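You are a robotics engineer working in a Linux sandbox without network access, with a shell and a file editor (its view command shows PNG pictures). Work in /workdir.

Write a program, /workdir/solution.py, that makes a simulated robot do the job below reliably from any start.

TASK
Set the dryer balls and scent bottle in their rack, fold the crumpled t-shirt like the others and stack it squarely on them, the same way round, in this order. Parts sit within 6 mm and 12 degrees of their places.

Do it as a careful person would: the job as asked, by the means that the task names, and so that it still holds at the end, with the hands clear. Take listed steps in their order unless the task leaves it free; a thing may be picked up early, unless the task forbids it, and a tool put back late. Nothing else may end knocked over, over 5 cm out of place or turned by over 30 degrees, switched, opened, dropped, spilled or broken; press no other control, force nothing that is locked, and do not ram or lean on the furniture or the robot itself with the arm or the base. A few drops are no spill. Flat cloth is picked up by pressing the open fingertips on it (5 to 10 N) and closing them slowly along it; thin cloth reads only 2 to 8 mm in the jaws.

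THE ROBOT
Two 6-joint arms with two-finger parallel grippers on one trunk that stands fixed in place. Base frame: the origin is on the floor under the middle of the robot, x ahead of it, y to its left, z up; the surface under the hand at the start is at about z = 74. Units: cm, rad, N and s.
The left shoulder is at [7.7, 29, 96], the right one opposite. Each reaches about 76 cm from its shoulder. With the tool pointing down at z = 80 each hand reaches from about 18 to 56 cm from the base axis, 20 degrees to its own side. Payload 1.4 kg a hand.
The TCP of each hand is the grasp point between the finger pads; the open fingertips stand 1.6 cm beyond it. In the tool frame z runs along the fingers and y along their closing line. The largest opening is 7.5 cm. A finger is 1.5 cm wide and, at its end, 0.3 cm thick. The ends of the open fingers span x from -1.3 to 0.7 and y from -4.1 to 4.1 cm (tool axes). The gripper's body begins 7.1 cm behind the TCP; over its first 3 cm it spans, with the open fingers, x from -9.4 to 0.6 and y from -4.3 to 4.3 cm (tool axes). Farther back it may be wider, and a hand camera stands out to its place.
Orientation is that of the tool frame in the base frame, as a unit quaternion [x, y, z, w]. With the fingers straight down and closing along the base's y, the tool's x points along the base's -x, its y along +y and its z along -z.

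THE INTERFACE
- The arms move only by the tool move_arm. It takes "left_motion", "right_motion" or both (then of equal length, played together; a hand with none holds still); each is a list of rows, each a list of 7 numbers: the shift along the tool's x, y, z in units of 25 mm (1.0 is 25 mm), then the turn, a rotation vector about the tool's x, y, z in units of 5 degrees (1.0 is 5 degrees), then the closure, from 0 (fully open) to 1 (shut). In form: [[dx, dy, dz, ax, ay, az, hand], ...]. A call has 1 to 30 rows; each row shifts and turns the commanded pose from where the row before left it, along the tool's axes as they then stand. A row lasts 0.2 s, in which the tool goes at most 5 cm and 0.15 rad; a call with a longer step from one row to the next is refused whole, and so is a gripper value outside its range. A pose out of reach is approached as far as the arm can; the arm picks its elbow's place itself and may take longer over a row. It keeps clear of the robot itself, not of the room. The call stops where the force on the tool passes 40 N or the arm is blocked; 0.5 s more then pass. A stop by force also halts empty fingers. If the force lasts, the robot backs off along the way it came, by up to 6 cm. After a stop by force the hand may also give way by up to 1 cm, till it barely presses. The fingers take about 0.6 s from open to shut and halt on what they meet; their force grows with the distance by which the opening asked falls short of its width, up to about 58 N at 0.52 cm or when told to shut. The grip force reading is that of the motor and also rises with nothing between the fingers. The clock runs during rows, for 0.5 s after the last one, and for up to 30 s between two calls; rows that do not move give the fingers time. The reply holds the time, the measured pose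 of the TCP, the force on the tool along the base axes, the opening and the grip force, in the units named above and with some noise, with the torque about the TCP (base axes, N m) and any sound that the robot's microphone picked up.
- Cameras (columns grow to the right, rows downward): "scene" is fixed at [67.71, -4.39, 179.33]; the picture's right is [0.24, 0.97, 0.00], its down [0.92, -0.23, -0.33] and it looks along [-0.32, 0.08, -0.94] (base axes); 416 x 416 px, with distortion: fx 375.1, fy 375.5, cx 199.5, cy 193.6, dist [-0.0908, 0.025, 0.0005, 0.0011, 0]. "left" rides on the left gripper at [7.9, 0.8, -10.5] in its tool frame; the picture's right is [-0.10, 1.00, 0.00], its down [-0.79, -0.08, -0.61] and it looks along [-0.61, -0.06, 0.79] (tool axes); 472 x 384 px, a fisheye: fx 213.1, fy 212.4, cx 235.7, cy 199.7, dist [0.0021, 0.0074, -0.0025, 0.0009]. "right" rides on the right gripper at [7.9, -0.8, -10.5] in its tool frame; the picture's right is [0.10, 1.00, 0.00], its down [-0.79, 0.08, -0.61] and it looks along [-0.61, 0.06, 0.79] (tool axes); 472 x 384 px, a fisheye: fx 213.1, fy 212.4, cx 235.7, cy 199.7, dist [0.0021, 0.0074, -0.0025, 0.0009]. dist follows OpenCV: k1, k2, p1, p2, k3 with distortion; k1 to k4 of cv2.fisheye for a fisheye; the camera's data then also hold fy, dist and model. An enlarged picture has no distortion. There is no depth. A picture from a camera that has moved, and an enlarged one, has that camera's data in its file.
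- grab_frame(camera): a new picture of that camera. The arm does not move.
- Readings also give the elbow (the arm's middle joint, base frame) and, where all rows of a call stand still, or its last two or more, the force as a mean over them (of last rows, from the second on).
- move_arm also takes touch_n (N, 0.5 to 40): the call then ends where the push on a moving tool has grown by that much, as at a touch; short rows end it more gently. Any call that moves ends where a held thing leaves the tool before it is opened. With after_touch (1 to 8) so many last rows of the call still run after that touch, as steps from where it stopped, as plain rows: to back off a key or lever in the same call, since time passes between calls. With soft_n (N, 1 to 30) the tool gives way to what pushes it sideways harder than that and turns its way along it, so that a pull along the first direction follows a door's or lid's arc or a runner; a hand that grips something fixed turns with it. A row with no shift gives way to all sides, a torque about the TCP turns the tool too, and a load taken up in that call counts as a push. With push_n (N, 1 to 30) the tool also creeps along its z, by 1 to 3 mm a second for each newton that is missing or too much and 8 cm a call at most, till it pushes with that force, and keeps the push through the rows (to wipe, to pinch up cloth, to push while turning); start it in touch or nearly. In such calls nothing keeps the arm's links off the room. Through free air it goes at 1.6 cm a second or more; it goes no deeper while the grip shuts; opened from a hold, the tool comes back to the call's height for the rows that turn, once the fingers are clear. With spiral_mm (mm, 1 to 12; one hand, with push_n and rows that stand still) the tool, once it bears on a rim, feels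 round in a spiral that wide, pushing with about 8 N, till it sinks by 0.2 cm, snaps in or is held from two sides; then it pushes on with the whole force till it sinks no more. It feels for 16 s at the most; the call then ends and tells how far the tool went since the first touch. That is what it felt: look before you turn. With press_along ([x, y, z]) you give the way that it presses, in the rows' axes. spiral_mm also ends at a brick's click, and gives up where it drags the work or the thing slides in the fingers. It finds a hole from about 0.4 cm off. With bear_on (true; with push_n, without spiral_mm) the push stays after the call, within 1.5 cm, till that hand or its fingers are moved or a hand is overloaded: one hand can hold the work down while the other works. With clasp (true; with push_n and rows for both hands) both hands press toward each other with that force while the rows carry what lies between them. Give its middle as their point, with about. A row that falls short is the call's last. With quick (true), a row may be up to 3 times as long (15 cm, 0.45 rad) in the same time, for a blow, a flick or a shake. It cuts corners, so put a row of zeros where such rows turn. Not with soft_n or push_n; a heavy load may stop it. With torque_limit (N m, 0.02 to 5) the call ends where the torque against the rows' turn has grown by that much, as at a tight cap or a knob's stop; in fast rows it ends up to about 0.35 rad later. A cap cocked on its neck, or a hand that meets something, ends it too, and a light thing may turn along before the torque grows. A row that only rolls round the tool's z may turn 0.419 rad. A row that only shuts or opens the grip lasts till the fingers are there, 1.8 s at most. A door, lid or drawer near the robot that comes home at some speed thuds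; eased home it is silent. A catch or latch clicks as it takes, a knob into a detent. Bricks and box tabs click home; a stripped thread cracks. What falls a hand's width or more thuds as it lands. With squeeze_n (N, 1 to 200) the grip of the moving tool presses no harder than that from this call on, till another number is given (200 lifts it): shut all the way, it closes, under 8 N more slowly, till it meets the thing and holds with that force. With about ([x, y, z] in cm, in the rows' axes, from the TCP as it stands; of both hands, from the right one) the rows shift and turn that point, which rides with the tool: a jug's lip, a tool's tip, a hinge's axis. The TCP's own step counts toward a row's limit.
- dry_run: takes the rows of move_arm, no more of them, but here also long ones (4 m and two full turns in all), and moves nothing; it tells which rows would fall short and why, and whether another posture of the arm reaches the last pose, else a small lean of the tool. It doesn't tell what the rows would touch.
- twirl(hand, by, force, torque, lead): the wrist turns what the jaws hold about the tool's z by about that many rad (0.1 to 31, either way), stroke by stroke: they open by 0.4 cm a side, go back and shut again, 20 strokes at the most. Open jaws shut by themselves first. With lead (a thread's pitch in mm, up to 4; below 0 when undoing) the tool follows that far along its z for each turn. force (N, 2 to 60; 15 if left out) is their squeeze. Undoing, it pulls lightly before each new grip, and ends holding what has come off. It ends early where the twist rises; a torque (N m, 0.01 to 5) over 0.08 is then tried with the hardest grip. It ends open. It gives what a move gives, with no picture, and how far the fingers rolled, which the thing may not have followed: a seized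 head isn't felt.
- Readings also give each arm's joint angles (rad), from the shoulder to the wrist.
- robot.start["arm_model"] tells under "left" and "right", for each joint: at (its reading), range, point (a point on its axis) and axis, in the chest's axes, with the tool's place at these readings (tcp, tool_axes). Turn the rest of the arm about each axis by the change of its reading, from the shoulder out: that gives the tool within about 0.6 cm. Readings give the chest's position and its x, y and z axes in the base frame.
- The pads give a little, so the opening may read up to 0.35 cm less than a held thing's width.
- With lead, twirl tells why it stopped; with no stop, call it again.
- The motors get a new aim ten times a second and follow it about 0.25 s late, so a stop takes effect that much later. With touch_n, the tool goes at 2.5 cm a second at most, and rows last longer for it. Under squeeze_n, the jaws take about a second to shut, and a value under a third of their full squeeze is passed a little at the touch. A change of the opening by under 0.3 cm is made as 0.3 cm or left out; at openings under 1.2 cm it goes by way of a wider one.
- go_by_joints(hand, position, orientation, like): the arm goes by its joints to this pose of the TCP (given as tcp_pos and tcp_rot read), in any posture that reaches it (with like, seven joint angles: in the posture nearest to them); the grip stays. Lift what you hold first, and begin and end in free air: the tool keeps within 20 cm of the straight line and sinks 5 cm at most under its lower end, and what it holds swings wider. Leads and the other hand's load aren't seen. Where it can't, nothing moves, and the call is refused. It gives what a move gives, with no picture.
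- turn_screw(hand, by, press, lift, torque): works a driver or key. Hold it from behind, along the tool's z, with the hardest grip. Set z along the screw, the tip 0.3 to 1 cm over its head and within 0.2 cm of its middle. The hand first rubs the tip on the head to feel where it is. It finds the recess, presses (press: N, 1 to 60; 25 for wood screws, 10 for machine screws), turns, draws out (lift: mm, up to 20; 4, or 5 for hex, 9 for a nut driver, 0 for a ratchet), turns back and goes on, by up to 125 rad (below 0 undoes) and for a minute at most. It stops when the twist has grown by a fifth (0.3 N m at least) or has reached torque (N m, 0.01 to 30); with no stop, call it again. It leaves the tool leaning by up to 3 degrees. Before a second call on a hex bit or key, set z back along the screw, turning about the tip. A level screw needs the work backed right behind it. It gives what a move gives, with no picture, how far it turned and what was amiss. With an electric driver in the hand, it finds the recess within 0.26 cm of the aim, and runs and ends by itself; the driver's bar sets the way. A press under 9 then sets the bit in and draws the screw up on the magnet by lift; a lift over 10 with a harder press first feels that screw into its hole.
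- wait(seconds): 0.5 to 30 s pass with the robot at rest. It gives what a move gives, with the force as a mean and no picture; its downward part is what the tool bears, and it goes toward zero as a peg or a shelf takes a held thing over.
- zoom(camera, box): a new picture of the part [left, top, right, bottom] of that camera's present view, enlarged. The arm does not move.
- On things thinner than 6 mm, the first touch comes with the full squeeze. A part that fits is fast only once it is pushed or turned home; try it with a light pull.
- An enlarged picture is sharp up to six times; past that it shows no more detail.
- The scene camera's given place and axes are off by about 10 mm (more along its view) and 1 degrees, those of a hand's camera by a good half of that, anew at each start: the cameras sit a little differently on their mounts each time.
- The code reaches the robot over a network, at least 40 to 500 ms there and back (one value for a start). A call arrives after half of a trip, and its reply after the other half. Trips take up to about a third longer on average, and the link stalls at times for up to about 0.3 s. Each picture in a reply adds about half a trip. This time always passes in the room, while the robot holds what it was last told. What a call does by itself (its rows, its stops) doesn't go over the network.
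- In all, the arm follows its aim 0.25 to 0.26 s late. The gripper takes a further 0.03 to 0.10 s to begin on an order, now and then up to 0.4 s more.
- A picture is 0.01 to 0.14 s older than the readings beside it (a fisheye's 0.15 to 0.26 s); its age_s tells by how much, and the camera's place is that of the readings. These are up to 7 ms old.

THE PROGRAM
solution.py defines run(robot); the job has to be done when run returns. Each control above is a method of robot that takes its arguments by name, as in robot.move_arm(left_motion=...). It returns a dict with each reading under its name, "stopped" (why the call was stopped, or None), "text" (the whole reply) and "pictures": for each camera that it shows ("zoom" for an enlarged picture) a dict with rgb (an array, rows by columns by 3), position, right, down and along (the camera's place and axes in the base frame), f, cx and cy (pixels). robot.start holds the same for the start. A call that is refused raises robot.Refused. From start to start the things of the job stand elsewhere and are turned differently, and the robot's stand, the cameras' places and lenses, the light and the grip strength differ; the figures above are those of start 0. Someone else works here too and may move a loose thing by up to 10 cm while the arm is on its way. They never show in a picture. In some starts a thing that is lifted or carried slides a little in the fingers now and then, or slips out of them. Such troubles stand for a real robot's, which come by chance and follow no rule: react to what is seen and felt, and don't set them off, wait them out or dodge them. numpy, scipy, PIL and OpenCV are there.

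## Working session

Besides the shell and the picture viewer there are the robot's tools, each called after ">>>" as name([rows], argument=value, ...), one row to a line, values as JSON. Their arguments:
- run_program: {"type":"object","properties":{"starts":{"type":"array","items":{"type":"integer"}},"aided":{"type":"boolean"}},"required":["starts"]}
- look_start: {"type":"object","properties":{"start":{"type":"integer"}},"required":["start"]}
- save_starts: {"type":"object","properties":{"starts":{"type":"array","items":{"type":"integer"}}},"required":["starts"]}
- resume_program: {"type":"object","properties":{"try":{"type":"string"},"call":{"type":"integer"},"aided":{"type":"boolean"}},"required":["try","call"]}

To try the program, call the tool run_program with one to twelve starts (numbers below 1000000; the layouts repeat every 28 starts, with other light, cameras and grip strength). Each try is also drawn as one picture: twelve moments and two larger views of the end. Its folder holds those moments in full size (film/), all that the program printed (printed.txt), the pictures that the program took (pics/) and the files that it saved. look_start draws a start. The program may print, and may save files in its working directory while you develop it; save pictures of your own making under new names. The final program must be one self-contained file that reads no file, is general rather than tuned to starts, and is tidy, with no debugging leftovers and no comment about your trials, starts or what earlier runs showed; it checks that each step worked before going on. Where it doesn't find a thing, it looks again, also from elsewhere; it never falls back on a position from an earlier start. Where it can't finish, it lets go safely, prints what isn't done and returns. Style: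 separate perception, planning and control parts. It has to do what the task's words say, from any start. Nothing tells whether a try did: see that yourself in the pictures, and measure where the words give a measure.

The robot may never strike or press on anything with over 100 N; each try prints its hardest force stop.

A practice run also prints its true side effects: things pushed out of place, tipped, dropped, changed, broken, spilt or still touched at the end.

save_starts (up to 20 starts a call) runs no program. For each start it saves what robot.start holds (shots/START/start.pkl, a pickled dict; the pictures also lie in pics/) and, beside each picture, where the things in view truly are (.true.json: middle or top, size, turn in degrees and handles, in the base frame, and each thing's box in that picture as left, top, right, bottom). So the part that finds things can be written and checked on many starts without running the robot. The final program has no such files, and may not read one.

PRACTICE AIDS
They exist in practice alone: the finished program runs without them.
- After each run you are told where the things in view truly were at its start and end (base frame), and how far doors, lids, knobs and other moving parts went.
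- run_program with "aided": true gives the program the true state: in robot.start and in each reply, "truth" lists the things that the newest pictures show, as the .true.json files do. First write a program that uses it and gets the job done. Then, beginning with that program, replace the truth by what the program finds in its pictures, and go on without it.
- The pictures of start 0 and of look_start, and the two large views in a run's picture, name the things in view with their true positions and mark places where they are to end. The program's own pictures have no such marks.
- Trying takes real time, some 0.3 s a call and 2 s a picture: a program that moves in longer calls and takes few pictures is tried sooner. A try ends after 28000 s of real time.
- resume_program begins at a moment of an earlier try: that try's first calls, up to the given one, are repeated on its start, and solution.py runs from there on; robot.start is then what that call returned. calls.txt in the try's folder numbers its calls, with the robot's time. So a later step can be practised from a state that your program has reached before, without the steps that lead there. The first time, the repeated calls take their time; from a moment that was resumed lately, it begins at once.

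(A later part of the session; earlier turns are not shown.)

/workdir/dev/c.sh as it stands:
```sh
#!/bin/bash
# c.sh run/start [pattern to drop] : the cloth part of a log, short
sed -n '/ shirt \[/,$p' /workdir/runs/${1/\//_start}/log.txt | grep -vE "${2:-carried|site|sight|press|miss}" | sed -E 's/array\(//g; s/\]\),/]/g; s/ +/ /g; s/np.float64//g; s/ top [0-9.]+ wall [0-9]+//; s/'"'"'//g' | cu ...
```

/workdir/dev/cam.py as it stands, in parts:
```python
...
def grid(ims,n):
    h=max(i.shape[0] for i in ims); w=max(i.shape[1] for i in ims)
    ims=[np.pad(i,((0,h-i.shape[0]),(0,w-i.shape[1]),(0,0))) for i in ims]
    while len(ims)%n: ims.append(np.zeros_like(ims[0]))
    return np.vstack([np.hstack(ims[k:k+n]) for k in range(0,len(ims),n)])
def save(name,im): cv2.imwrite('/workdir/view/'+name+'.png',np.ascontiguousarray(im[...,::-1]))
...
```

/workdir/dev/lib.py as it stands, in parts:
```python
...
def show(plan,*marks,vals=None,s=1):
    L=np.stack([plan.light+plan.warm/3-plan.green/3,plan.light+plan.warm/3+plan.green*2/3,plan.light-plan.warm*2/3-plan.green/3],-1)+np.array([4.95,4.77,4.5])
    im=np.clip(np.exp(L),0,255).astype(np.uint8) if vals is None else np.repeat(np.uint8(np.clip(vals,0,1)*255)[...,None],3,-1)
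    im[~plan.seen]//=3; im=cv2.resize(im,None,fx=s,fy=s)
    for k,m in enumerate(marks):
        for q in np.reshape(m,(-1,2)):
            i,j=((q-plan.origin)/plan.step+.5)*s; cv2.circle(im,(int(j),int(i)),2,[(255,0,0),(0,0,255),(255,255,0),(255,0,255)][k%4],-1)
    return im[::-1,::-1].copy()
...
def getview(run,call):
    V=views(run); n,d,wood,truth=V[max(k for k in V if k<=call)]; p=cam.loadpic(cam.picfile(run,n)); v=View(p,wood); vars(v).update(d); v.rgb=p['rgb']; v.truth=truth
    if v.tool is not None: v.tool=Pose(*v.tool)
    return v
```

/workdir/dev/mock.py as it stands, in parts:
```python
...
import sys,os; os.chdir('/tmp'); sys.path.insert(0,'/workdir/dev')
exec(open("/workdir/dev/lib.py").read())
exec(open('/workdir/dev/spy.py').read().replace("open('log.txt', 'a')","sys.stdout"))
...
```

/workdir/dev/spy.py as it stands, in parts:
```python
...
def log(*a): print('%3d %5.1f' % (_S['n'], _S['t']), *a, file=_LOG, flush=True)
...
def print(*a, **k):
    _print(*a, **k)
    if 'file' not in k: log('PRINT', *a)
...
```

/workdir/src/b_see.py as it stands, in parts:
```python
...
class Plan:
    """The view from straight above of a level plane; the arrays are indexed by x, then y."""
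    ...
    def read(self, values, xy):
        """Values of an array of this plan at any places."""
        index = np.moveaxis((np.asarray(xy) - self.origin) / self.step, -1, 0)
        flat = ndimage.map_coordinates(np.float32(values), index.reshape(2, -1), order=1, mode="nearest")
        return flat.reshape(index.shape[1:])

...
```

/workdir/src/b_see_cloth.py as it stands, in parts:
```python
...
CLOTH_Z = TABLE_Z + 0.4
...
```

```bash
cd /workdir; cat > dev/sp.py <<'EOF'
# sp.py RUN [starts]: the course of the spreading, short
import sys,glob,re
run=sys.argv[1]; want=sys.argv[2:]
for d in sorted(glob.glob(f'/workdir/runs/{run}_start*'),key=lambda d:int(d.split('start')[1])):
    s=d.split('start')[1]
    if want and s not in want: continue
    out=[]; act=''
    for l in open(d+'/log.txt'):
        m=re.search(r'^(\d+) +([\d.]+) shirt \[.*area (\d+) collar \[.*?\] (-?\d+) ([\d.]+) body \[.*?\] (-?\d+) ([\d.]+) (\w+)',l)
        if m: out.append(f"{act}>{m[3]}/{m[5][1:]}/{m[7][:3]}{'^' if m[8]=='True' else ''}"); act=' '
        elif 'shoulder lay' in l: act+='S'
        elif 'hem lay' in l: act+='H'
        elif ' tug ' in l: act+='T'
        elif ' pinch ' in l and 'left' in l and 'right' in l: act+='p'
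        elif 'taut' in l: act+='t'
        elif 'STOP' in l and out: act+='!' if 'force' in l else 'b'
        elif 'PRINT' in l and out:
            t=l.split('PRINT ')[1]
            act+='['+('nocloth' if 'no cloth' in t else 'short' if 'short' in t else 'moved' if 'not lie where' in t else 'stop' if 'stopped' in t else 'reach' if 'reach' in t else t.split(': ')[-1].strip()[:22])+']'
        elif re.search(r'\d strip \[',l) and 'F' not in act: act+=' F%d'%float(l.split()[1])
        elif ' half [' in l: act+=' half'
        elif ' package ' in l: act+=' pkg'
    print('==',s,''.join(out),act)
EOF
python dev/sp.py 056; python dev/sp.py 054
```

```text
== 0 >320/.50/2.6 p>1060/.17/1.4 Sp>1153/.34/1.2 p>1136/.59/1.5^ p>1288/.44/0.6 Hp>1156/.12/0.9^ Sp>1200/.33/0.8 Hp![stop]>1207/.34/0.8 pb[short][short][short]>1207/.34/0.8 Hp>933/.50/1.9^ pt>1135/.19/1.0 Sp>1314/.11/0.4  F667 halfp[nocloth] halfp![nocloth][it does not lie stretc]>409/.39/2.5^ pt>685/.34/2.8 p>1185/.12/1.0 Sp>1158/.51/1.0 p>1082/.51/1.5 p[nocloth]>1095/.52/1.4^  p[CRASH TimeoutError('ca]
== 1 >343/.46/2.5 p>1188/.10/1.2 Sp>1406/.14/0.6   F392 halfpb[stop] halfp pkg[the bottle not in the ]
== 3 >328/.46/2.5 p>1201/.11/1.1 Sp>1216/.17/0.9 Sp>1232/.31/0.7 Hp>1062/.14/1.4^ Sp>1379/.52/1.2 p>964/.61/1.8 p>1346/.26/0.8 Sp>1125/.20/1.1 Sp![stop]>1148/.45/1.4 T>1169/.42/1.2 p>1118/.37/1.4^ pt>1188/.38/0.7 Hp[nocloth]>1195/.37/0.7 p![stop]>1195/.36/0.7 Hp[nocloth]>1190/.38/0.7  p![stop][CRASH TimeoutError('ca]
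== 5 >337/.46/2.5 T>430/.35/2.8 p>1223/.09/1.2 Sp>1309/.24/0.5  F498 halfp[nocloth] halfp[nocloth] halfp pkg[not square.]>364/.55/2.5^ p[nocloth]>374/.46/2.5^ pt>572/.42/2.3 pt>1058/.51/1.2 p>1124/.52/1.3^ T>1131/.44/1.1^ T>1091/.46/1.6  p[CRASH TimeoutError('ca]
== 7 >333/.45/2.5 p>1190/.12/1.3 Sp>1374/.12/0.5  F427 halfp[nocloth] halfp![nocloth][it does not lie stretc]>442/.44/2.5 pt>331/.39/2.5 p[short]>700/.57/2.7 p>1030/.56/1.7 pt>1253/.35/0.6 Hp[nocloth]>1251/.36/0.6 p[nocloth]>1270/.38/0.6 Hp[nocloth]>1276/.33/0.6 Sp![stop]>1240/.32/0.8 Hp[nocloth]>1237/.32/0.8  p[CRASH TimeoutError('ca]
== 9 >333/.47/2.5 pb[stop]>464/.47/2.2 pbbb[stop]>463/.47/2.2 p>1111/.49/1.6 pt>1063/.46/1.4^ p>1026/.40/1.4 p>644/.39/2.5 pt>1050/.40/1.5 p>787/.34/1.9 Sp>1203/.46/0.9^ pt>1172/.45/1.3 p>884/.30/1.7 Sp>1202/.35/0.8^ Hpt>805/.31/2.1 Sp>976/.33/1.6 p>863/.23/2.0  Sp[CRASH TimeoutError('ca]
== 13 >333/.50/2.5 p>1158/.15/1.4 Sp>1278/.22/0.4  F327 halfp![nocloth][it does not lie stretc]>421/.46/2.6^ pt>880/.39/1.8 p>1169/.56/1.1 p>1070/.48/1.2^ p>1185/.32/0.8 Hp>1247/.21/0.9^ Spt>743/.13/2.4 Sp[short][short]>780/.11/2.3 Sp>1264/.31/1.0^ Sp>1075/.44/1.2 p>1219/.22/0.8^ Hp[nocloth]>1236/.22/0.8^ Sp>1282/.49/0.9^ p>1073/.44/1.1 p>1315/.47/0.9^  p[CRASH TimeoutError('ca]
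== 16 >328/.46/2.5 p>1290/.14/1.0 Sp>1108/.39/1.2 p[moved]>1108/.38/1.2 p[moved]>1108/.39/1.2 pt>1077/.36/1.4^ Sp>1200/.38/1.0 pt>1151/.42/1.2^ p![stop]>986/.42/1.7^ p![stop]>838/.39/2.3^ p[moved]>815/.39/2.3^ p[moved]>781/.44/2.3^ p>1041/.55/1.7  p[CRASH TimeoutError('ca]
== 17 >313/.45/2.5 p>1140/.11/1.3 Sp>1332/.14/0.3 Sp>1216/.13/0.5 Sp>1313/.10/0.3 Sp>1318/.11/0.2 pt>1008/.41/1.4^ pt>1127/.47/1.1 p>949/.51/1.8 pt>1111/.51/0.7 Hp[nocloth]>1123/.54/0.8 p>1077/.50/1.7^ pt>1154/.43/0.6 Hp>1036/.13/1.3^ Sp>1127/.39/1.2 pt>946/.31/1.7^ Spt>716/.47/2.6 pt>1064/.45/1.2^ pt>838/.48/1.8 pt>1055/.40/1.4^ pt[it could not be spread]>1192/.30/0.9 Sp>819/.43/1.8  p[CRASH TimeoutError('ca]
== 19 >334/.44/2.5 p>1197/.09/1.2 Sp>1247/.32/0.6 Hp>1265/.39/0.6^ pt>1257/.55/1.0 pt>1194/.51/0.8^ Hp>1214/.34/1.1 Sp>1340/.38/0.8 Hp>1233/.13/0.9^ Sp>1181/.36/0.7 Hp>1011/.33/1.4^ pt>1137/.19/0.7 Sp>1341/.30/0.6 Hp>1288/.36/0.5^ p>1205/.39/0.9^ p>1163/.36/0.9 Spt>1147/.57/1.0^ pt>1163/.46/1.1 pt>1171/.48/1.1^ pt>1113/.43/1.3 pt[it could not be spread]>1123/.54/1.3^ p>1345/.08/0.5  Sp[CRASH TimeoutError('ca]
== 22 >333/.45/2.5 p[moved]>333/.45/2.5 p[moved]>333/.46/2.5 p>980/.33/1.4 Sp>1266/.34/0.8 Hp>1126/.36/0.7^ pt>1055/.57/1.4^ pt>1052/.51/1.4 pt>948/.44/2.0^ pt>896/.37/2.0 pt>932/.51/2.0^ pt>924/.37/1.7 pt>1037/.44/1.4^ p>845/.42/1.9 pt>976/.46/1.5^ pt>1133/.31/1.3 Spt>919/.40/1.9^ pt>1134/.54/1.2 p>1133/.36/0.8^  Hp[CRASH TimeoutError('ca]
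== 24 >327/.45/2.5 p>1161/.18/1.3 Sp![stop]>1161/.17/1.3 Sp>1299/.13/0.3 Sp>1339/.17/0.4   F422 halfp pkg[the bottle not in the ]
== 0 >320/.50/2.6 p>1184/.09/1.1 p[short]>1290/.11/0.5 p>1157/.14/0.9 p[short]>1222/.27/1.0 p>1119/.53/1.6 p>1137/.40/0.8 p>1328/.11/0.5^ p[short]>1329/.11/0.5^ p[short]>1328/.11/0.5^ p[short]>1328/.11/0.5^ p[short]>1328/.11/0.5^ p[short]>1328/.10/0.5^ p[short]>1329/.11/0.5^ p[short]>1329/.11/0.5^ pbb[short][short]>1329/.10/0.5^ p[short]>1329/.11/0.5^ pt>1117/.52/1.2 p>1091/.48/1.3^ pt>849/.44/2.1  pt[the shirt could not be]
== 1 >343/.46/2.5 p>563/.42/2.6 p![stop]>554/.43/2.6 p>1034/.49/1.7 p>1184/.50/0.8 p>1251/.47/0.8 p>1160/.41/0.7 p>1231/.33/0.7   F838 halfp pkg[Done.]
== 3 >329/.46/2.5 p>1166/.19/1.3 p[short]>1302/.25/0.8 p>1303/.58/0.9 p>913/.56/2.0 pt>1186/.41/0.6 p>1315/.33/1.1 T![stop]>1323/.30/1.0 p[short][short][short][short][short]>1299/.37/0.6 p>1275/.43/0.5 p>1333/.46/0.8 pb[short]>1330/.43/0.5 p>1313/.30/0.7 p>1343/.45/0.6 p>244/.46/2.0 T>1147/.44/0.9 p>924/.53/1.8 pt>1147/.39/1.0 pt>951/.43/1.6^ pt>856/.35/1.9  p[the shirt could not be]
== 4 >321/.46/2.5 T>417/.37/2.7 p>1200/.08/1.3 p[short][short]>1306/.12/0.3   F383bbb halfp[nocloth] halfp pkgb[Done.]
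== 5 >336/.46/2.5 T>418/.37/2.8 pt>828/.32/2.2 p[nocloth]>838/.34/2.2 T>875/.33/2.0 p![stop]>874/.33/2.0 p>1080/.29/1.5 p>1154/.32/1.4 pt>1054/.35/1.5^ p>852/.16/1.8 pt>1276/.37/1.0^ pt>1168/.63/0.8 p>1259/.42/0.8 p![stop]>1284/.44/0.7 p>1278/.55/0.7 p[short]>1277/.54/0.7 p>1178/.52/0.8 p>1321/.44/0.7 p>1310/.38/0.6 pb[stop]>1338/.30/0.7   F1087 halfp pkg[Done.]
== 6 >328/.47/2.5 pb[stop]>457/.42/3.0 p[nocloth][short]>482/.47/2.8 p>924/.18/1.9 p>1271/.08/0.4   F537 halfp pkg[Done.]
== 11 >336/.46/2.5 p>1170/.11/1.3 p[short][short]>1309/.27/0.7 p[short][short]>1176/.16/0.9 p>1292/.15/0.6 p>1418/.18/0.8   F519 halfp![nocloth] halfp[the left arm cannot ca] halfp[short][folding the shirt in h]
== 14 >319/.51/2.6 p>1097/.20/1.2 p>1292/.14/0.4 p>1385/.12/0.6 p>1355/.14/0.4   F456 halfp pkg[Done.]
== 18 >323/.52/2.6 pb[stop]>468/.24/2.6 p>839/.33/1.9 p>1254/.29/0.5   F384 halfp![stop] pkg[Done.]
== 22  
== 23 >310/.55/2.6 p>1160/.12/1.2 p[short]>1259/.14/0.4   F338 halfp pkg[Done.]
== 26 >329/.50/2.5 pb>1189/.15/1.2 p[short][short]>1337/.16/0.6   F345b halfpb pkgb[Done.]
```

```bash
cd /workdir; for s in 17 3 24; do echo "=== $s"; grep -E "site" runs/056_start$s/log.txt | head -2; dev/c.sh 056/$s 'carried|site|sight|miss|crease|^strip|press|shut|gap|passage' 170 | head -24; done; cat dev/lib.py; ls runs/056_start17 runs/056_start17/pics | head -30
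```

```text
=== 17
157 227.8    site [67.  -1.5  0. ] [2.4]
157 227.8    site [26.  0. -5.] [-0.7]
160 232.1 shirt [ 39.8 -13. ] area 313 collar [45.8 -6.3] 227 0.45 body [46. -6.] 228 2.58 False TRUE c [ 40.4 -12.6 76.2] open 0.22 neck [45.2 -9.3 74.2]
161 232.1 pinch {left: ([35.9, -2.3] 39, -12, 0.8), right: ([ 30.2, -14.5] 89, 38, 0.4)}
181 269.4 shirt [51.7 -4.5] area 1140 collar [40.4 10.6] 309 0.11 body [40.7 11. ] 305 1.30 False TRUE c [52.7 -5. 74.6] open 0.76 neck [41. 10.4 74.2]
181 269.4 suits -15.6 -0.7
181 269.4 shoulder lay
182 269.4 pinch {left: ([51.5, 14.4] 11, 0, 1.0), right: ([34.3, 0.6] 68, 24, 0.8)}
198 303.2 shirt [46.9 -1.5] area 1332 collar [25. 0.7] 355 0.14 body [25.1 0.8] -6 0.31 False TRUE c [45.9 -0.8 74.6] open 0.88 neck [26.1 1.2 74.2]
198 303.2 suits -6.0 -0.7
198 303.2 shoulder lay
199 303.2 pinch {left: ([30. , 11.3] 61, -12, 0.9), right: ([ 27.7, -11. ] -269, 12, 0.9)}
216 339.5 shirt [45.8 -0.4] area 1216 collar [25.5 0.3] -3 0.13 body [25.7 0.6] 357 0.53 False TRUE c [46.2 0.2 74.7] open 0.80 neck [26.5 1.2 74.2]
216 339.5 suits -0.9 -0.7
216 339.5 flat? hem [40.2 38.8 39.3 40.1 40.5] sides [15.6 15.4 15.2 15. 14.5 14.8 14. 14.8] area 1216
216 339.5 shoulder lay
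217 339.5 pinch {left: ([29.8, 11.5] 72, -12, 0.8), right: ([ 28.9, -11.1] -261, 12, 0.9)}
235 376.8 shirt [46.5 -0.3] area 1313 collar [25.2 0.4] 357 0.10 body [25.1 0.9] 356 0.35 False TRUE c [46.2 0.2 74.6] open 0.87 neck [26.1 1.3 74.2]
235 376.8 suits -6.3 -0.7
235 376.8 shoulder lay
236 376.8 pinch {left: ([29.8, 11.6] 56, 0, 0.8), right: ([ 28.6, -10.9] -253, 12, 0.9)}
252 414.2 shirt [46.5 -0.6] area 1318 collar [25. 0.3] 357 0.11 body [25. 0.9] -4 0.28 False TRUE c [46. -0.1 74.6] open 0.87 neck [25.9 1.2 74.2]
252 414.2 suits -6.2 -0.7
253 414.2 dry -4.6 left hand would fall short: row 8, 9, 10 (row 8: the arm would meet the other arm; short by 11.8 cm 
254 414.2 dry -5.0 left hand would fall short: row 8, 9, 10, 11 (row 8: the arm would meet the other arm; short by 10.8
255 414.2 dry -4.9 left hand would fall short: row 8, 9, 10, 11 (row 8: the arm would meet the other arm; short by 8.2 
=== 3
240 327.0    site [67. -9.  5.] [2.7]
240 327.0    site [29. -6.  5.] [-2.2]
243 330.7 shirt [ 61.5 -21.2] area 328 collar [ 65.8 -13. ] 240 0.46 body [ 66. -12.7] 240 2.58 False TRUE c [ 61.4 -20.5 76.2] open 0.22 neck [ 65.4 -16.3 74.2]
244 330.7 pinch {left: ([ 55.2, -11.2] -6, 44, -1.0), right: ([ 52.2, -24.9] -78, -24, 0.7)}
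266 365.6 shirt [ 52.3 -12.3] area 1201 collar [42.2 5.7] 304 0.11 body [39.5 3.4] -51 1.15 False TRUE c [ 52.6 -11.4 74.6] open 0.78 neck [42.5 5.2 74.2]
266 365.6 suits -19.4 -2.2
266 365.6 shoulder lay
267 365.6 pinch {left: ([53.5, 8.6] 7, 12, 0.9), right: ([35.3, -3.6] 63, 24, 0.8)}
313 430.3 shirt [49.5 -5.2] area 1216 collar [28. -6.6] 5 0.17 body [28.6 -5.3] 359 0.94 False TRUE c [49.6 -3. 74.7] open 0.77 neck [29.5 -5.9 74.1]
313 430.3 suits -2.5 -2.2
313 430.3 flat? hem [41.9 43.7 44.8 44.2 45.3] sides [15.2 13.9 14.6 14. 13.7 14.5 13.1 14.8] area 1216
313 430.3 shoulder lay
314 430.3 pinch {left: ([30.8, 4.4] 49, 0, 0.9), right: ([ 33.1, -17.7] -67, -12, 0.9)}
357 491.0 shirt [49.6 -4.3] area 1232 collar [28.6 -6.6] 8 0.31 body [28.8 -5.8] 3 0.70 False TRUE c [49.8 -2.1 74.8] open 0.78 neck [29.8 -5.3 74.1]
357 491.0 hem lay
358 491.0 pinch {left: ([63.9, 9.5] -7, 38, 0.5), right: ([ 65.3, -17.3] 16, 31, 0.7)}
396 546.8 shirt [45. -5.4] area 1062 collar [62.7 -1.3] 187 0.14 body [63.7 -2.1] 185 1.40 True TRUE c [42.8 -3.4 74.7] open 0.69 neck [61. -1.1 74.2]
396 546.8 shoulder lay
397 546.8 pinch {left: ([57.3, 9.2] -43, 24, 0.8), right: ([ 60.2, -13.2] -105, -31, 0.5)}
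448 619.9 shirt [47.8 -7.3] area 1379 collar [59. 10.1] 261 0.52 body [ 26.3 -10.5] 366 1.22 False TRUE c [46.8 -4.8 74.6] open 0.89 neck [28.9 -4.4 72.7]
449 619.9 pinch {left: ([44.6, 11.3] -63, 0, 1.0), right: ([ 43.3, -26.3] 53, 0, 1.0)}
467 651.8 shirt [52.9 -8.4] area 964 collar [37.4 -2.5] 352 0.61 body [ 59.5 -31.1] 102 1.82 False TRUE c [54.9 -7.5 74.7] open 0.62 neck [48.7 -7.6 74.6]
468 651.8 dry 1.5 left hand would fall short: row 12, 13 (row 12: the arm would meet the other arm; short by 2.8 cm an
469 651.8 dry 3.0 left hand would fall short: row 12, 13 (row 12: the arm would meet the other arm; short by 1.4 cm an
470 651.8 dry 1.2 left hand would fall short: row 12, 13 (row 12: the arm would meet the other arm; short by 1.7 cm an
471 651.8 dry 1.0 left hand would fall short: row 8, 9 (row 8: the arm would meet the other arm; short by 2.9 cm and 0
=== 24
288 310.6    site [65.5  0.   0. ] [3.8]
288 310.6    site [26.  0.  0.] [1.2]
291 313.8 shirt [ 40.1 -12.3] area 327 collar [46.2 -5.5] 224 0.45 body [46.4 -5. ] 226 2.58 False TRUE c [ 40.7 -11.7 76.2] open 0.22 neck [45.5 -8.6 74.2]
292 313.8 pinch {left: ([36.4, -0.9] 25, 0, 0.9), right: ([ 30.3, -14. ] 70, 38, 0.4)}
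311 346.1 shirt [51. -1.6] area 1161 collar [41.3 14.7] 302 0.18 body [41.6 15.2] 298 1.30 False TRUE c [51.4 -2.1 74.6] open 0.75 neck [41.1 14.2 74.3]
311 346.1 suits -12.8 1.2
311 346.1 shoulder lay
312 346.1 pinch {left: ([52.7, 17.2] -9, 12, 0.9), right: ([34. , 5.5] 18, 12, -0.0)}
313 349.2 !! STOP stopped in row 4 (right hand): the force on the tool passed its limit at 40 N (the readings are from after the stop); the commanded pose is now the meas
313 349.2 PRINT Spreading the shirt: the arm was stopped in row 4 (right hand): the force on the tool passed its limit at 40 N (the readings are from after the stop).
317 351.4 shirt [51. -1.6] area 1161 collar [41.2 14.7] 302 0.17 body [41.5 15.2] 298 1.30 False TRUE c [51.4 -2.1 74.6] open 0.75 neck [41.1 14.2 74.3]
317 351.4 suits -12.8 1.2
317 351.4 shoulder lay
318 351.4 pinch {left: ([52.7, 17.2] -9, 12, 0.9), right: ([34. , 5.5] 17, 12, 0.1)}
335 388.0 shirt [48. 0.] area 1299 collar [26.1 -0.6] 359 0.13 body [26.1 0.1] 359 0.38 False TRUE c [46.6 0.6 74.8] open 0.83 neck [27.5 0.4 74.2]
335 388.0 suits -4.1 1.2
335 388.0 shoulder lay
336 388.0 pinch {left: ([30.3, 10.8] 57, 0, 0.9), right: ([ 29.8, -12.1] -249, 12, 0.9)}
352 422.8 shirt [47.3 -0.3] area 1339 collar [25.2 0.5] -5 0.17 body [25.6 1.7] 355 0.44 False TRUE c [45.7 0.6 74.7] open 0.86 neck [26.4 1.5 74.2]
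352 422.8 suits 0.5 1.2
352 422.8 flat? hem [43.2 42.2 42.9 44. 44.7] sides [15.7 16.1 15.8 16. 15.6 15.4 15.1 14.6] area 1339
354 422.8 strip [25.2 0.7] [-16.4 -18.2 -18.4 -15.6 -15.9 -15.6 -14.9] [15. 18.1 19.1 16. 15.9 15.4 14.4] TRUE c [45.7 0.6 74.7] open 0.86 neck [26.4 1.5 74.2]
354 422.8 pinch {left: ([64.7, 12.7] -2, 31, 0.6)}
372 452.6 strip [26. 1.1] [-16.7 -18.4 -18.7 -15.7 -15.9 -15.5 -14.7] [12.8 17.4 17.5 13.6 11.1 9.2 8.8] TRUE c [46.8 0.4 74.7] open 0.77 neck [27.3 2.6 74.6]
372 452.6 pinch {right: ([ 62.6, -15.2] -3, 31, 0.6)}
390 476.8 strip [26.2 1.1] [-13.5 -17.1 -15.7 -9.9 -8.5 -8.4 -8.2] [13.1 17.5 17.6 13.6 11. 9.1 8.9] TRUE c [47.4 1.2 74.8] open 0.66 neck [27.4 2.3 74.7]
import glob,numpy as np
np.set_printoptions(precision=2,suppress=True,linewidth=220)
for _f in sorted(glob.glob('/workdir/src/*.py')): exec(compile(open(_f).read(),_f,'exec'))
import cam,pickle,json,time
def show(plan,*marks,vals=None,s=1):
    L=np.stack([plan.light+plan.warm/3-plan.green/3,plan.light+plan.warm/3+plan.green*2/3,plan.light-plan.warm*2/3-plan.green/3],-1)+np.array([4.95,4.77,4.5])
    im=np.clip(np.exp(L),0,255).astype(np.uint8) if vals is None else np.repeat(np.uint8(np.clip(vals,0,1)*255)[...,None],3,-1)
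    im[~plan.seen]//=3; im=cv2.resize(im,None,fx=s,fy=s)
    for k,m in enumerate(marks):
        for q in np.reshape(m,(-1,2)):
            i,j=((q-plan.origin)/plan.step+.5)*s; cv2.circle(im,(int(j),int(i)),2,[(255,0,0),(0,0,255),(255,255,0),(255,0,255)][k%4],-1)
    return im[::-1,::-1].copy()
def handview(i,e,h):
    s=cam.load(i); tool=Pose(np.array(s[h+'_tcp_pos']),Rotation.from_quat(s[h+'_tcp_rot']).as_matrix())
    v=View(s['pictures'][h]); ME=mount_error(v,tool); W=wood_tone(v)
    tool=Pose(*e['pose'][h]); v=View(e['pic'],W); v.position=v.position+tool.rot@ME; v.tool=tool; v.opening=e['opening'][h]
    return v
def draw(v,rgb,*sets,s=2,box=None):
    im=cv2.resize((255*(rgb/255.)**.75).astype(np.uint8),None,fx=s,fy=s,interpolation=cv2.INTER_CUBIC)
    for k,P in enumerate(sets):
        for u in v.pixels(P).reshape(-1,2):
            if np.abs(u).max()<2000: cv2.circle(im,tuple(np.int32((u+.5)*s)),1,[(0,255,0),(255,0,0),(0,0,255)][k],-1)
    return im
log=lambda *a:None
def views(run):
    out={}; f=open('/workdir/runs/'+run.replace('/','_start')+'/views.pkl','rb')
    while True:
        try: r=pickle.load(f); out[r[0]]=r
        except EOFError: return out
def getview(run,call):
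    V=views(run); n,d,wood,truth=V[max(k for k in V if k<=call)]; p=cam.loadpic(cam.picfile(run,n)); v=View(p,wood); vars(v).update(d); v.rgb=p['rgb']; v.truth=truth
    if v.tool is not None: v.tool=Pose(*v.tool)
    return v
runs/056_start17:
calls.txt
film
film.png
log.txt
marks.txt
pics
printed.txt
solution.py
views.pkl

runs/056_start17/pics:
000_left.json
000_left.png
000_right.json
000_right.png
000_scene.json
000_scene.png
005_scene.json
005_scene.png
006_scene.json
006_scene.png
007_zoom.json
007_zoom.png
009_left.json
009_left.png
012_scene.json
012_scene.png
013_zoom.json
013_zoom.png
```

```bash
cd /workdir; cat > dev/sv.py <<'EOF'
# sv.py RUN/START:k,k ... : the shirt at the k-th look of the spreading
exec(open('/workdir/dev/lib.py').read())
import sys
ims=[]; n=5
for a in sys.argv[1:]:
    if a.startswith('n='): n=int(a[2:]); continue
    r,ks=a.split(':')
    L=[l for l in open('/workdir/runs/'+r.replace('/','_start')+'/log.txt') if re.search(r'^\d+ +[\d.]+ shirt \[',l)]
    for k in map(int,ks.split(',')):
        l=L[k]; call=int(l.split()[0]); c=np.array(re.search(r'shirt \[(.*?)\]',l)[1].split(),float)
        v=getview(r,call); plan=Plan(v,c,29,CLOTH_Z,0.19); im=show(plan); im=(255*(im/255.)**.7).astype(np.uint8)
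        m=re.search(r'area (\d+) collar \[.*?\] (-?\d+) ([\d.]+) body \[.*?\] (-?\d+) ([\d.]+)',l)
        cv2.putText(im,f'{r}:{k} {m[1]} {m[3]} {m[5]}',(4,14),0,.45,(255,255,0)); ims.append(im)
cam.save('a',cam.grid(ims,min(n,len(ims))))
EOF
cd dev; python sv.py 056/0:1,2,6 056/3:1,2,3,5 056/16:1,2,6 056/19:1,2,6,8,11 056/22:1,2 056/17:2,3,4; sed -n 1,200p ../src/g_job.py | grep -n "def look_at_shirt" -A32
```

```text
135:    def look_at_shirt(self):
136-        """The shirt's silhouette, with the arms out of the way."""
137-        best = None
138-        for view in self.views():
139-            shirt = find_shirt(view, *self.window(), self.pile)
140-            if shirt and not view.fisheye:
141-                reach = length(shirt.rim - shirt.centre).max() + 3.0
142-                shirt = find_shirt(self.eyes.zoom(shirt.centre, reach), shirt.centre, reach + 3.0, self.pile)
143-            if shirt and shirt.whole:
144-                return shirt
145-            best = max(best, shirt, key=lambda found: found.area if found else 0.0)
146-        if best is None:
147-            raise Trouble("the shirt was not found")
148-        return best
149-
150-    def obstacles(self, but=None):
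151-        """All that stands on the table, but for the thing at one place."""
152-        top = np.moveaxis(np.mgrid[-5.6:5.7:1.6, -11.2:11.3:1.6], 0, -1)
153-        things = [posts(self.balls, BALL_Z + BALL_RADIUS, BALL_RADIUS),
154-                  posts(self.rack.world(SEATS[self.filled]), SEATED_BALL_Z + BALL_RADIUS, BALL_RADIUS)]
155-        if self.bottle is not None:
156-            height = self.bottle[2] + max(BOTTLE_HEIGHT * self.bottle_axis[2], BOTTLE_RADIUS) + 0.5
157-            line = self.bottle[:2] + np.outer((0.0, 3.0, 6.0), self.bottle_axis[:2])
158-            things += [posts(line, height, BOTTLE_RADIUS + 0.6)] * (but is not self.bottle)
159-        things = np.vstack(things)
160-        if but is not None:
161-            things = things[length(things[:, :2] - but[:2]) > 1.0]
162-        if self.pile is not None:
163-            things = np.vstack([things, posts(self.pile.world(spaced(FOLDED_OUTLINE, 1.6)[0] * 0.9), PILE_Z, 1.0)])
164-        return np.vstack([things, posts(self.rack.world(top), RACK_Z - 0.8, 1.0), posts(self.cloth, TABLE_Z + 3.5, 0.6)])
165-
166-
167-class Racking:
```

View /workdir/view/a.png

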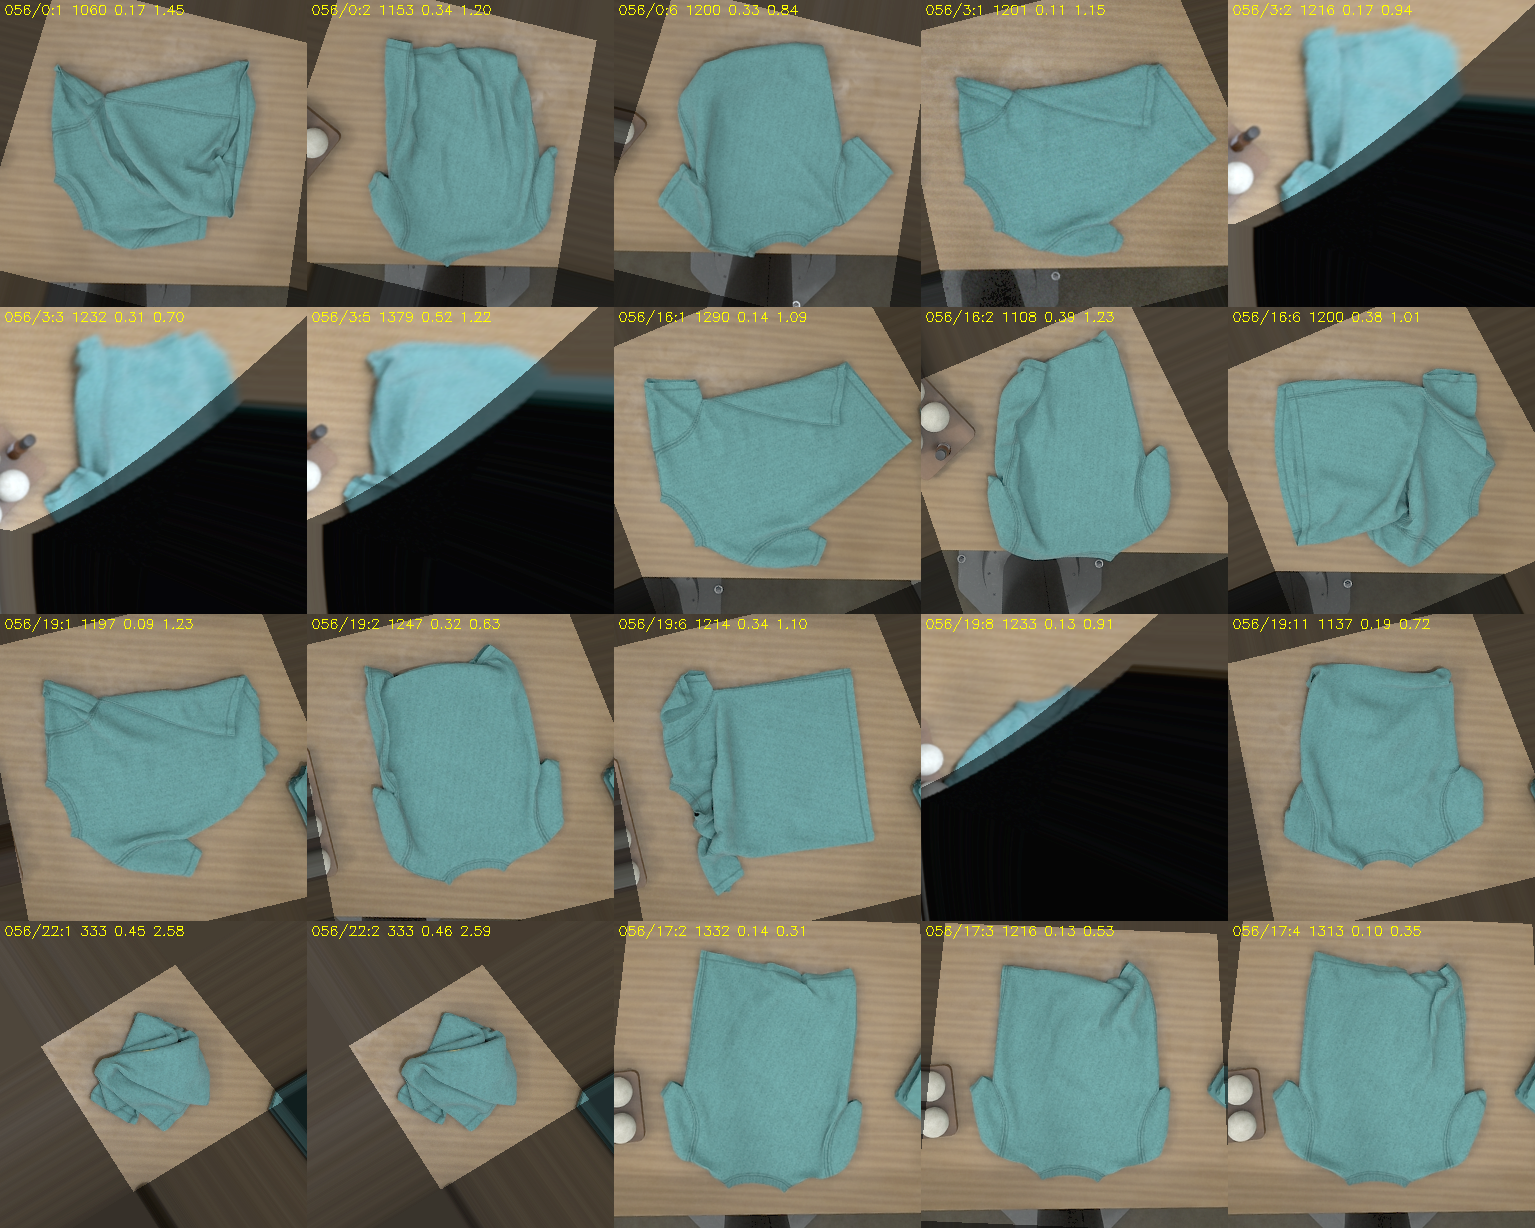

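```bash
cd /workdir; grep -E "^(37[4-9]|38[0-9]|39[0-8]|409|41[0-9]|42[0-9]|43[0-9]|44[01]) " runs/056_start7/log.txt | grep -E "miss|press|shut|sight|STOP|pinch" | cut -c1-200; ls runs/056_start7/pics | grep -E "^(37|38|39|41|42|43)[0-9].*png" | tr '\n' ' '; grep -E "^(38[0-3]|43[6-9]|440)\b" runs/056_start7/calls.txt | cut -c1-250; cat dev/spy.py
```

```text
374 545.1   pinch {'left': (array([28.4, -0.6]), 266, 31, 0.6), 'right': (array([ 29.6, -14.9]), 286, -24, 0.7)}
376 547.0    sight left [28.4 -0.6] guess [ 1.  -0.2 -0. ] offset [0.1 0.1 0.2] 1.00
377 547.0    sight right [ 29.6 -14.9] guess [0.6 2.  0. ] offset [0.3 0.9 0.6] 1.00
380 552.2    press 0 {'left': 'lag 1.9 F 15', 'right': 'lag 1.3 F 10'}
381 552.2    miss left [-0.1  0.4 -0. ] 1.00 z 74.3
382 552.2    miss right [ 0.3 -0.4 -0. ] 0.87 z 74.4
383 556.7    shut [0.0, 0.18]
389 562.9    press 0 {'left': 'lag 1.2 F 9'}
390 562.9    miss left [ 0.   0.5 -0. ] 1.00 z 74.5
391 565.6    shut [0.0]
396 571.4    press 0 {'left': 'lag 1.1 F 11'}
397 571.4    miss left [-0.1  0.6 -0. ] 1.00 z 74.7
398 574.4    shut [0.0]
409 594.9   pinch {'left': (array([28. , -0.5]), 266, 31, 0.6), 'right': (array([ 30.7, -14.7]), 286, -24, 0.7)}
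411 596.8    sight left [28.  -0.5] guess [0.  1.1 0. ] offset [0.1 0.3 0.2] 1.00
412 596.8    sight right [ 30.7 -14.7] guess [0.6 1.1 0. ] offset [0.4 0.8 0.3] 1.00
415 601.7    press 0 {'left': 'lag 1.9 F 15', 'right': 'lag 1.7 F 16'}
416 601.7    miss left [0.1 0.1 0. ] 1.00 z 74.3
417 601.7    miss right [-0.1 -0.5  0. ] 0.73 z 74.3
418 605.9    shut [0.0, 0.37]
423 611.2    press 0 {'left': 'lag 1.1 F 8'}
424 611.2    miss left [-0.2  0.9  0. ] 1.00 z 74.5
431 619.3    press 1 {'left': 'lag 1.3 F 14'}
432 619.3    miss left [-0.1  0.1  0. ] 1.00 z 74.5
433 622.0    shut [0.0]
438 628.1    press 0 {'left': 'lag 1.2 F 14'}
439 628.1    miss left [ 0.1 -0.1  0. ] 1.00 z 74.7
440 630.0    !! STOP stopped in row 1 (left hand): the force on the tool passed its limit at 40 N (the readings are from after the stop); the commanded pose is now the measured one {'left': array([27.
440 630.0    shut [3.34]
370_scene.png 371_zoom.png 373_left.png 377_left.png 380_zoom.png 384_scene.png 385_zoom.png 387_right.png 391_right.png 394_zoom.png 396_zoom.png 398_zoom.png 411_left.png 412_right.png 416_left.png 417_right.png 426_left.png 433_left.png 438_scene.png 439_zoom.png 380 552.2 s move_arm
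381 552.9 s grab_frame
382 553.7 s grab_frame
383 556.7 s move_arm
436 625.6 s move_arm
437 627.2 s move_arm
438 628.1 s move_arm
439 628.7 s grab_frame
440 630.0 s move_arm


import time, pickle
np.set_printoptions(precision=1, suppress=True, linewidth=200)
_LOG = open('log.txt', 'a'); _S = {'t': 0, 'truth': [], 'n': 0, 'cap': 1080, 'T0': time.time()}
def log(*a): print('%3d %5.1f' % (_S['n'], _S['t']), *a, file=_LOG, flush=True)
def tr(name, p):
    T = [np.array(t['centre']) for t in _S['truth'] if name in t['name']]
    return 'true-seen %s' % (min(T, key=lambda c: length(c - p)) - p) if T else ''
class spy:
    def __init__(s, robot): s.r = robot; s.start = robot.start; s.Refused = robot.Refused
    def __getattr__(s, n):
        def call(**k):
            r = getattr(s.r, n)(**k); _S['n'] += 1; _S['t'] = r.get('time_s', _S['t'])
            if _S['t'] > _S['cap']: raise TimeoutError('cap')
            if r.get('pictures'): _S['truth'] = r.get('truth', [])
            return r
        return call
_print = print
def print(*a, **k):
    _print(*a, **k)
    if 'file' not in k: log('PRINT', *a)
def keep(view, wood):
    d = {k: v for k, v in vars(view).items() if k not in ('tone', 'lit')}
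    if d['tool'] is not None: d['tool'] = tuple(d['tool'])
    pickle.dump((_S['n'], d, wood, _S['truth']), open('views.pkl', 'ab'))
def tb():
    R = [t for t in _S['truth'] if 'rack' in t['name']]; B = [t for t in _S['truth'] if 'bottle' in t['name']]
    if not R or not B: return ''
    c = np.array(B[0]['centre']); s = min((at(Frame(R[0]['centre'], R[0]['yaw'] + k).world(SOCKET), RACK_Z + 3.2) for k in (0, 180)), key=lambda p: length(p - c))
    return 'TRUE middle-socket %s tilt %s' % (c - s, B[0]['tilt'])
def _shirt(): return next((t for t in _S['truth'] if 'lies_open' in t), None)
def _pile(): return max((t for t in _S['truth'] if 'folded' in t['name'] and 'lies_open' not in t), key=lambda t: t['centre'][2], default=None)
def ts():
    t = _shirt()
    return 'TRUE c %s open %.2f neck %s top %.1f wall %.0f' % (np.array(t['centre']), t['lies_open'], np.array(t['neck']), t['top_z'], time.time() - _S['T0']) if t else ''
def tp(F):
    t = _pile()
    return 'TRUE-seen %s %.1f' % (np.array(t['centre'][:2]) - F.origin, wrap(t['yaw'] + 90 - F.heading)) if t else ''
def te():
    t, p = _shirt(), _pile()
    if not t or not p: return ''
    F = Frame(p['centre'], p['yaw'] + 90)
    return 'ON PILE centre %s neck %s corners %s hem %s' % (F.local(t['centre']), F.local(t['neck']), F.local(t['corners']).ravel(), F.local(t['own_corners'][:2]).ravel())
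def lit(x):
    if isinstance(x, Frame): return 'Frame(%r, %r)' % (x.origin.tolist(), x.heading)
    if isinstance(x, np.ndarray): return 'np.array(%r, %r).reshape(%r)' % (x.tolist(), x.dtype.name, x.shape)
    if isinstance(x, np.generic): return repr(x.item())
    if isinstance(x, dict): return '{%s}' % ', '.join('%r: %s' % (k, lit(v)) for k, v in x.items())
    if hasattr(x, '_fields'): return '%s(%s)' % (type(x).__name__, ', '.join(map(lit, x)))
    if isinstance(x, list): return '[%s]' % ', '.join(map(lit, x))
    if isinstance(x, tuple): return '(%s,)' % ', '.join(map(lit, x)) if x else '()'
    return repr(x)
def mark(name, f):
    skip = ('robot', 'reading', 'arms', 'eyes', 'place', 'hands', 'site', 'scene_camera', 'chance')
    state = {k: {n: v for n, v in vars(o).items() if n not in skip} for k, o in dict(place=f.place, arms=f.arms, eyes=f.eyes, hands=f.hands, fold=f).items()}
    open('marks.txt', 'a').write('%s %d %s\n' % (name, _S['n'], lit(state)))
def restore(robot, n, state):
    _S['n'] = n; robot = spy(robot); place = Workplace.__new__(Workplace); arms = place.arms = Arms.__new__(Arms); eyes = place.eyes = Eyes.__new__(Eyes)
    arms.robot = eyes.robot = robot; eyes.arms = arms; arms.reading = robot.wait(seconds=.5); eyes.scene_camera = View(robot.grab_frame(camera='scene')['pictures']['scene'])
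    f = Folding(place); place.bottle_axis, place.bottle_handled = UP, True
    for k, o in dict(place=place, arms=arms, eyes=eyes, hands=f.hands, fold=f).items(): vars(o).update(state[k])
    f.site = Site(place.table, place.rack, place.pile, eyes.scene())
    return f
_run = run
def run(robot):
    try: _run(robot)
    except Exception as e:
        import traceback; t = traceback.extract_tb(e.__traceback__); print('CRASH', repr(e), [(f.name, f.lineno) for f in t[-4:]])
```

```bash
cd /workdir; cat > dev/hv.py <<'EOF'
# hv.py RUN/START:call,call ... : the pictures at these calls
exec(open('/workdir/dev/lib.py').read())
import sys
ims=[]; o=dict(n='4',c='100,120,380,384',s='1.35')
for a in sys.argv[1:]:
    if '=' in a: o[a[0]]=a[2:]; continue
for a in sys.argv[1:]:
    if '=' in a: continue
    r,ks=a.split(':')
    for k in map(int,ks.split(',')):
        v=getview(r,k); im=v.rgb; l,t,rr,b=map(int,o['c'].split(','))
        im=im[t:b,l:rr] if im.shape[1]==472 else cv2.resize(im,(rr-l,b-t),interpolation=cv2.INTER_AREA)
        s=float(o['s']); im=cv2.resize(im,None,fx=s,fy=s,interpolation=cv2.INTER_CUBIC); im=(255*(im/255.)**.7).astype(np.uint8)
        cv2.putText(im,f'{r}:{k}',(4,14),0,.45,(255,255,0)); ims.append(im)
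cam.save('a',cam.grid(ims,min(int(o['n']),len(ims))))
EOF
grep -E "miss" runs/056_start5/log.txt | tail -32 | head -14 | cut -c1-80; grep -E "miss|shut|half \[|pinch " runs/056_start0/log.txt | sed -n '/half/,$p' | head -24 | cut -c1-140
```

```text
429 659.0    miss left [-0.3 -0.3 -0. ] 1.00 z 75.9
448 691.0    miss left [-0.8  1.3 -0. ] 0.87 z 75.6
449 691.0    miss right [-0.2  0.1 -0. ] 0.87 z 73.9
457 700.1    miss left [ 0.   0.6 -0. ] 1.00 z 75.5
466 714.1    miss left [-0.4  0.2 -0. ] 1.00 z 75.7
474 727.4    miss left [-0.4  0.1 -0. ] 1.00 z 75.9
495 760.4    miss left [ 0.2  0.4 -0. ] 1.00 z 75.5
496 760.4    miss right [ 0.2 -0.1  0. ] 0.73 z 73.9
507 773.3    miss left [-0.7  0.   0. ] 0.93 z 75.6
531 809.6    miss left [-0.9  0.5 -0. ] 1.00 z 75.6
532 809.6    miss right [-1.5  0.1 -0. ] 1.00 z 74.5
541 819.1    miss left [ 0.  3. -0.] 1.00 z 75.7
542 819.1    miss right [-1.  -0.3  0. ] 1.00 z 74.5
551 828.4    miss left [-0.   1.6 -0. ] 1.00 z 76.7
521 766.0    half [26.2 -4.7] 1.8 strip 42.8 {'left': array([27.7,  2.6, 74. ]), 'right': array([ 27.9, -11.8,  74. ])}
526 778.4   pinch {'left': (array([27.7,  2.6]), 261, 24, 0.8), 'right': (array([ 27.9, -11.8]), 271, -24, 0.6)}
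533 785.0    miss left [0.4 0.6 0. ] 1.00 z 73.8
534 785.0    miss right [0.2 0.2 0. ] 0.87 z 73.7
535 788.9    shut [0.0, 0.14]
543 796.3    miss left [-0.2 -0.  -0. ] 1.00 z 74.0
544 798.8    shut [0.0]
550 804.6    miss left [-0.3  0.5 -0. ] 1.00 z 74.2
551 807.4    shut [0.0]
557 815.2    half [26.3 -4.3] 1.1 strip 42.5 {'left': array([28.1,  2.9, 74. ]), 'right': array([ 28.9, -11.5,  74. ])}
562 827.8   pinch {'left': (array([28.1,  2.9]), 261, 31, 0.6), 'right': (array([ 28.9, -11.5]), 281, -24, 0.7)}
569 834.4    miss left [-0.  0. -0.] 1.00 z 73.8
570 834.4    miss right [0.  0.3 0. ] 0.73 z 73.6
571 838.2    shut [0.0, 0.24]
578 844.1    miss left [-0.1  0.5 -0. ] 1.00 z 73.9
579 845.9    shut [2.62]
590 859.1   pinch {'left': (array([55. ,  0.8]), -41, 24, 0.8), 'right': (array([35.3, -3.3]), 279, -24, 0.4)}
598 873.3    miss left [ 0.2 -0.3  0. ] 1.00 z 73.9
599 873.3    miss right [ 0.3 -0.4 -0. ] 1.00 z 74.1
600 877.0    shut [0.26, 0.29]
609 893.9   pinch {'left': (array([44.9, -9.5]), -50, 24, 0.7), 'right': (array([ 43.7, -26.5]), -54, 12, 0.8)}
617 907.5    miss left [ 0.3  0.1 -0. ] 1.00 z 73.9
618 907.5    miss right [ 0.1 -0.3  0. ] 1.00 z 74.2
619 911.3    shut [0.24, 0.24]
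```

```bash
cd /workdir/dev; python hv.py 056/7:381,382,390,397 056/0:533,534,543,569 056/5:448,449,457,507
```

```text
(no output)
```

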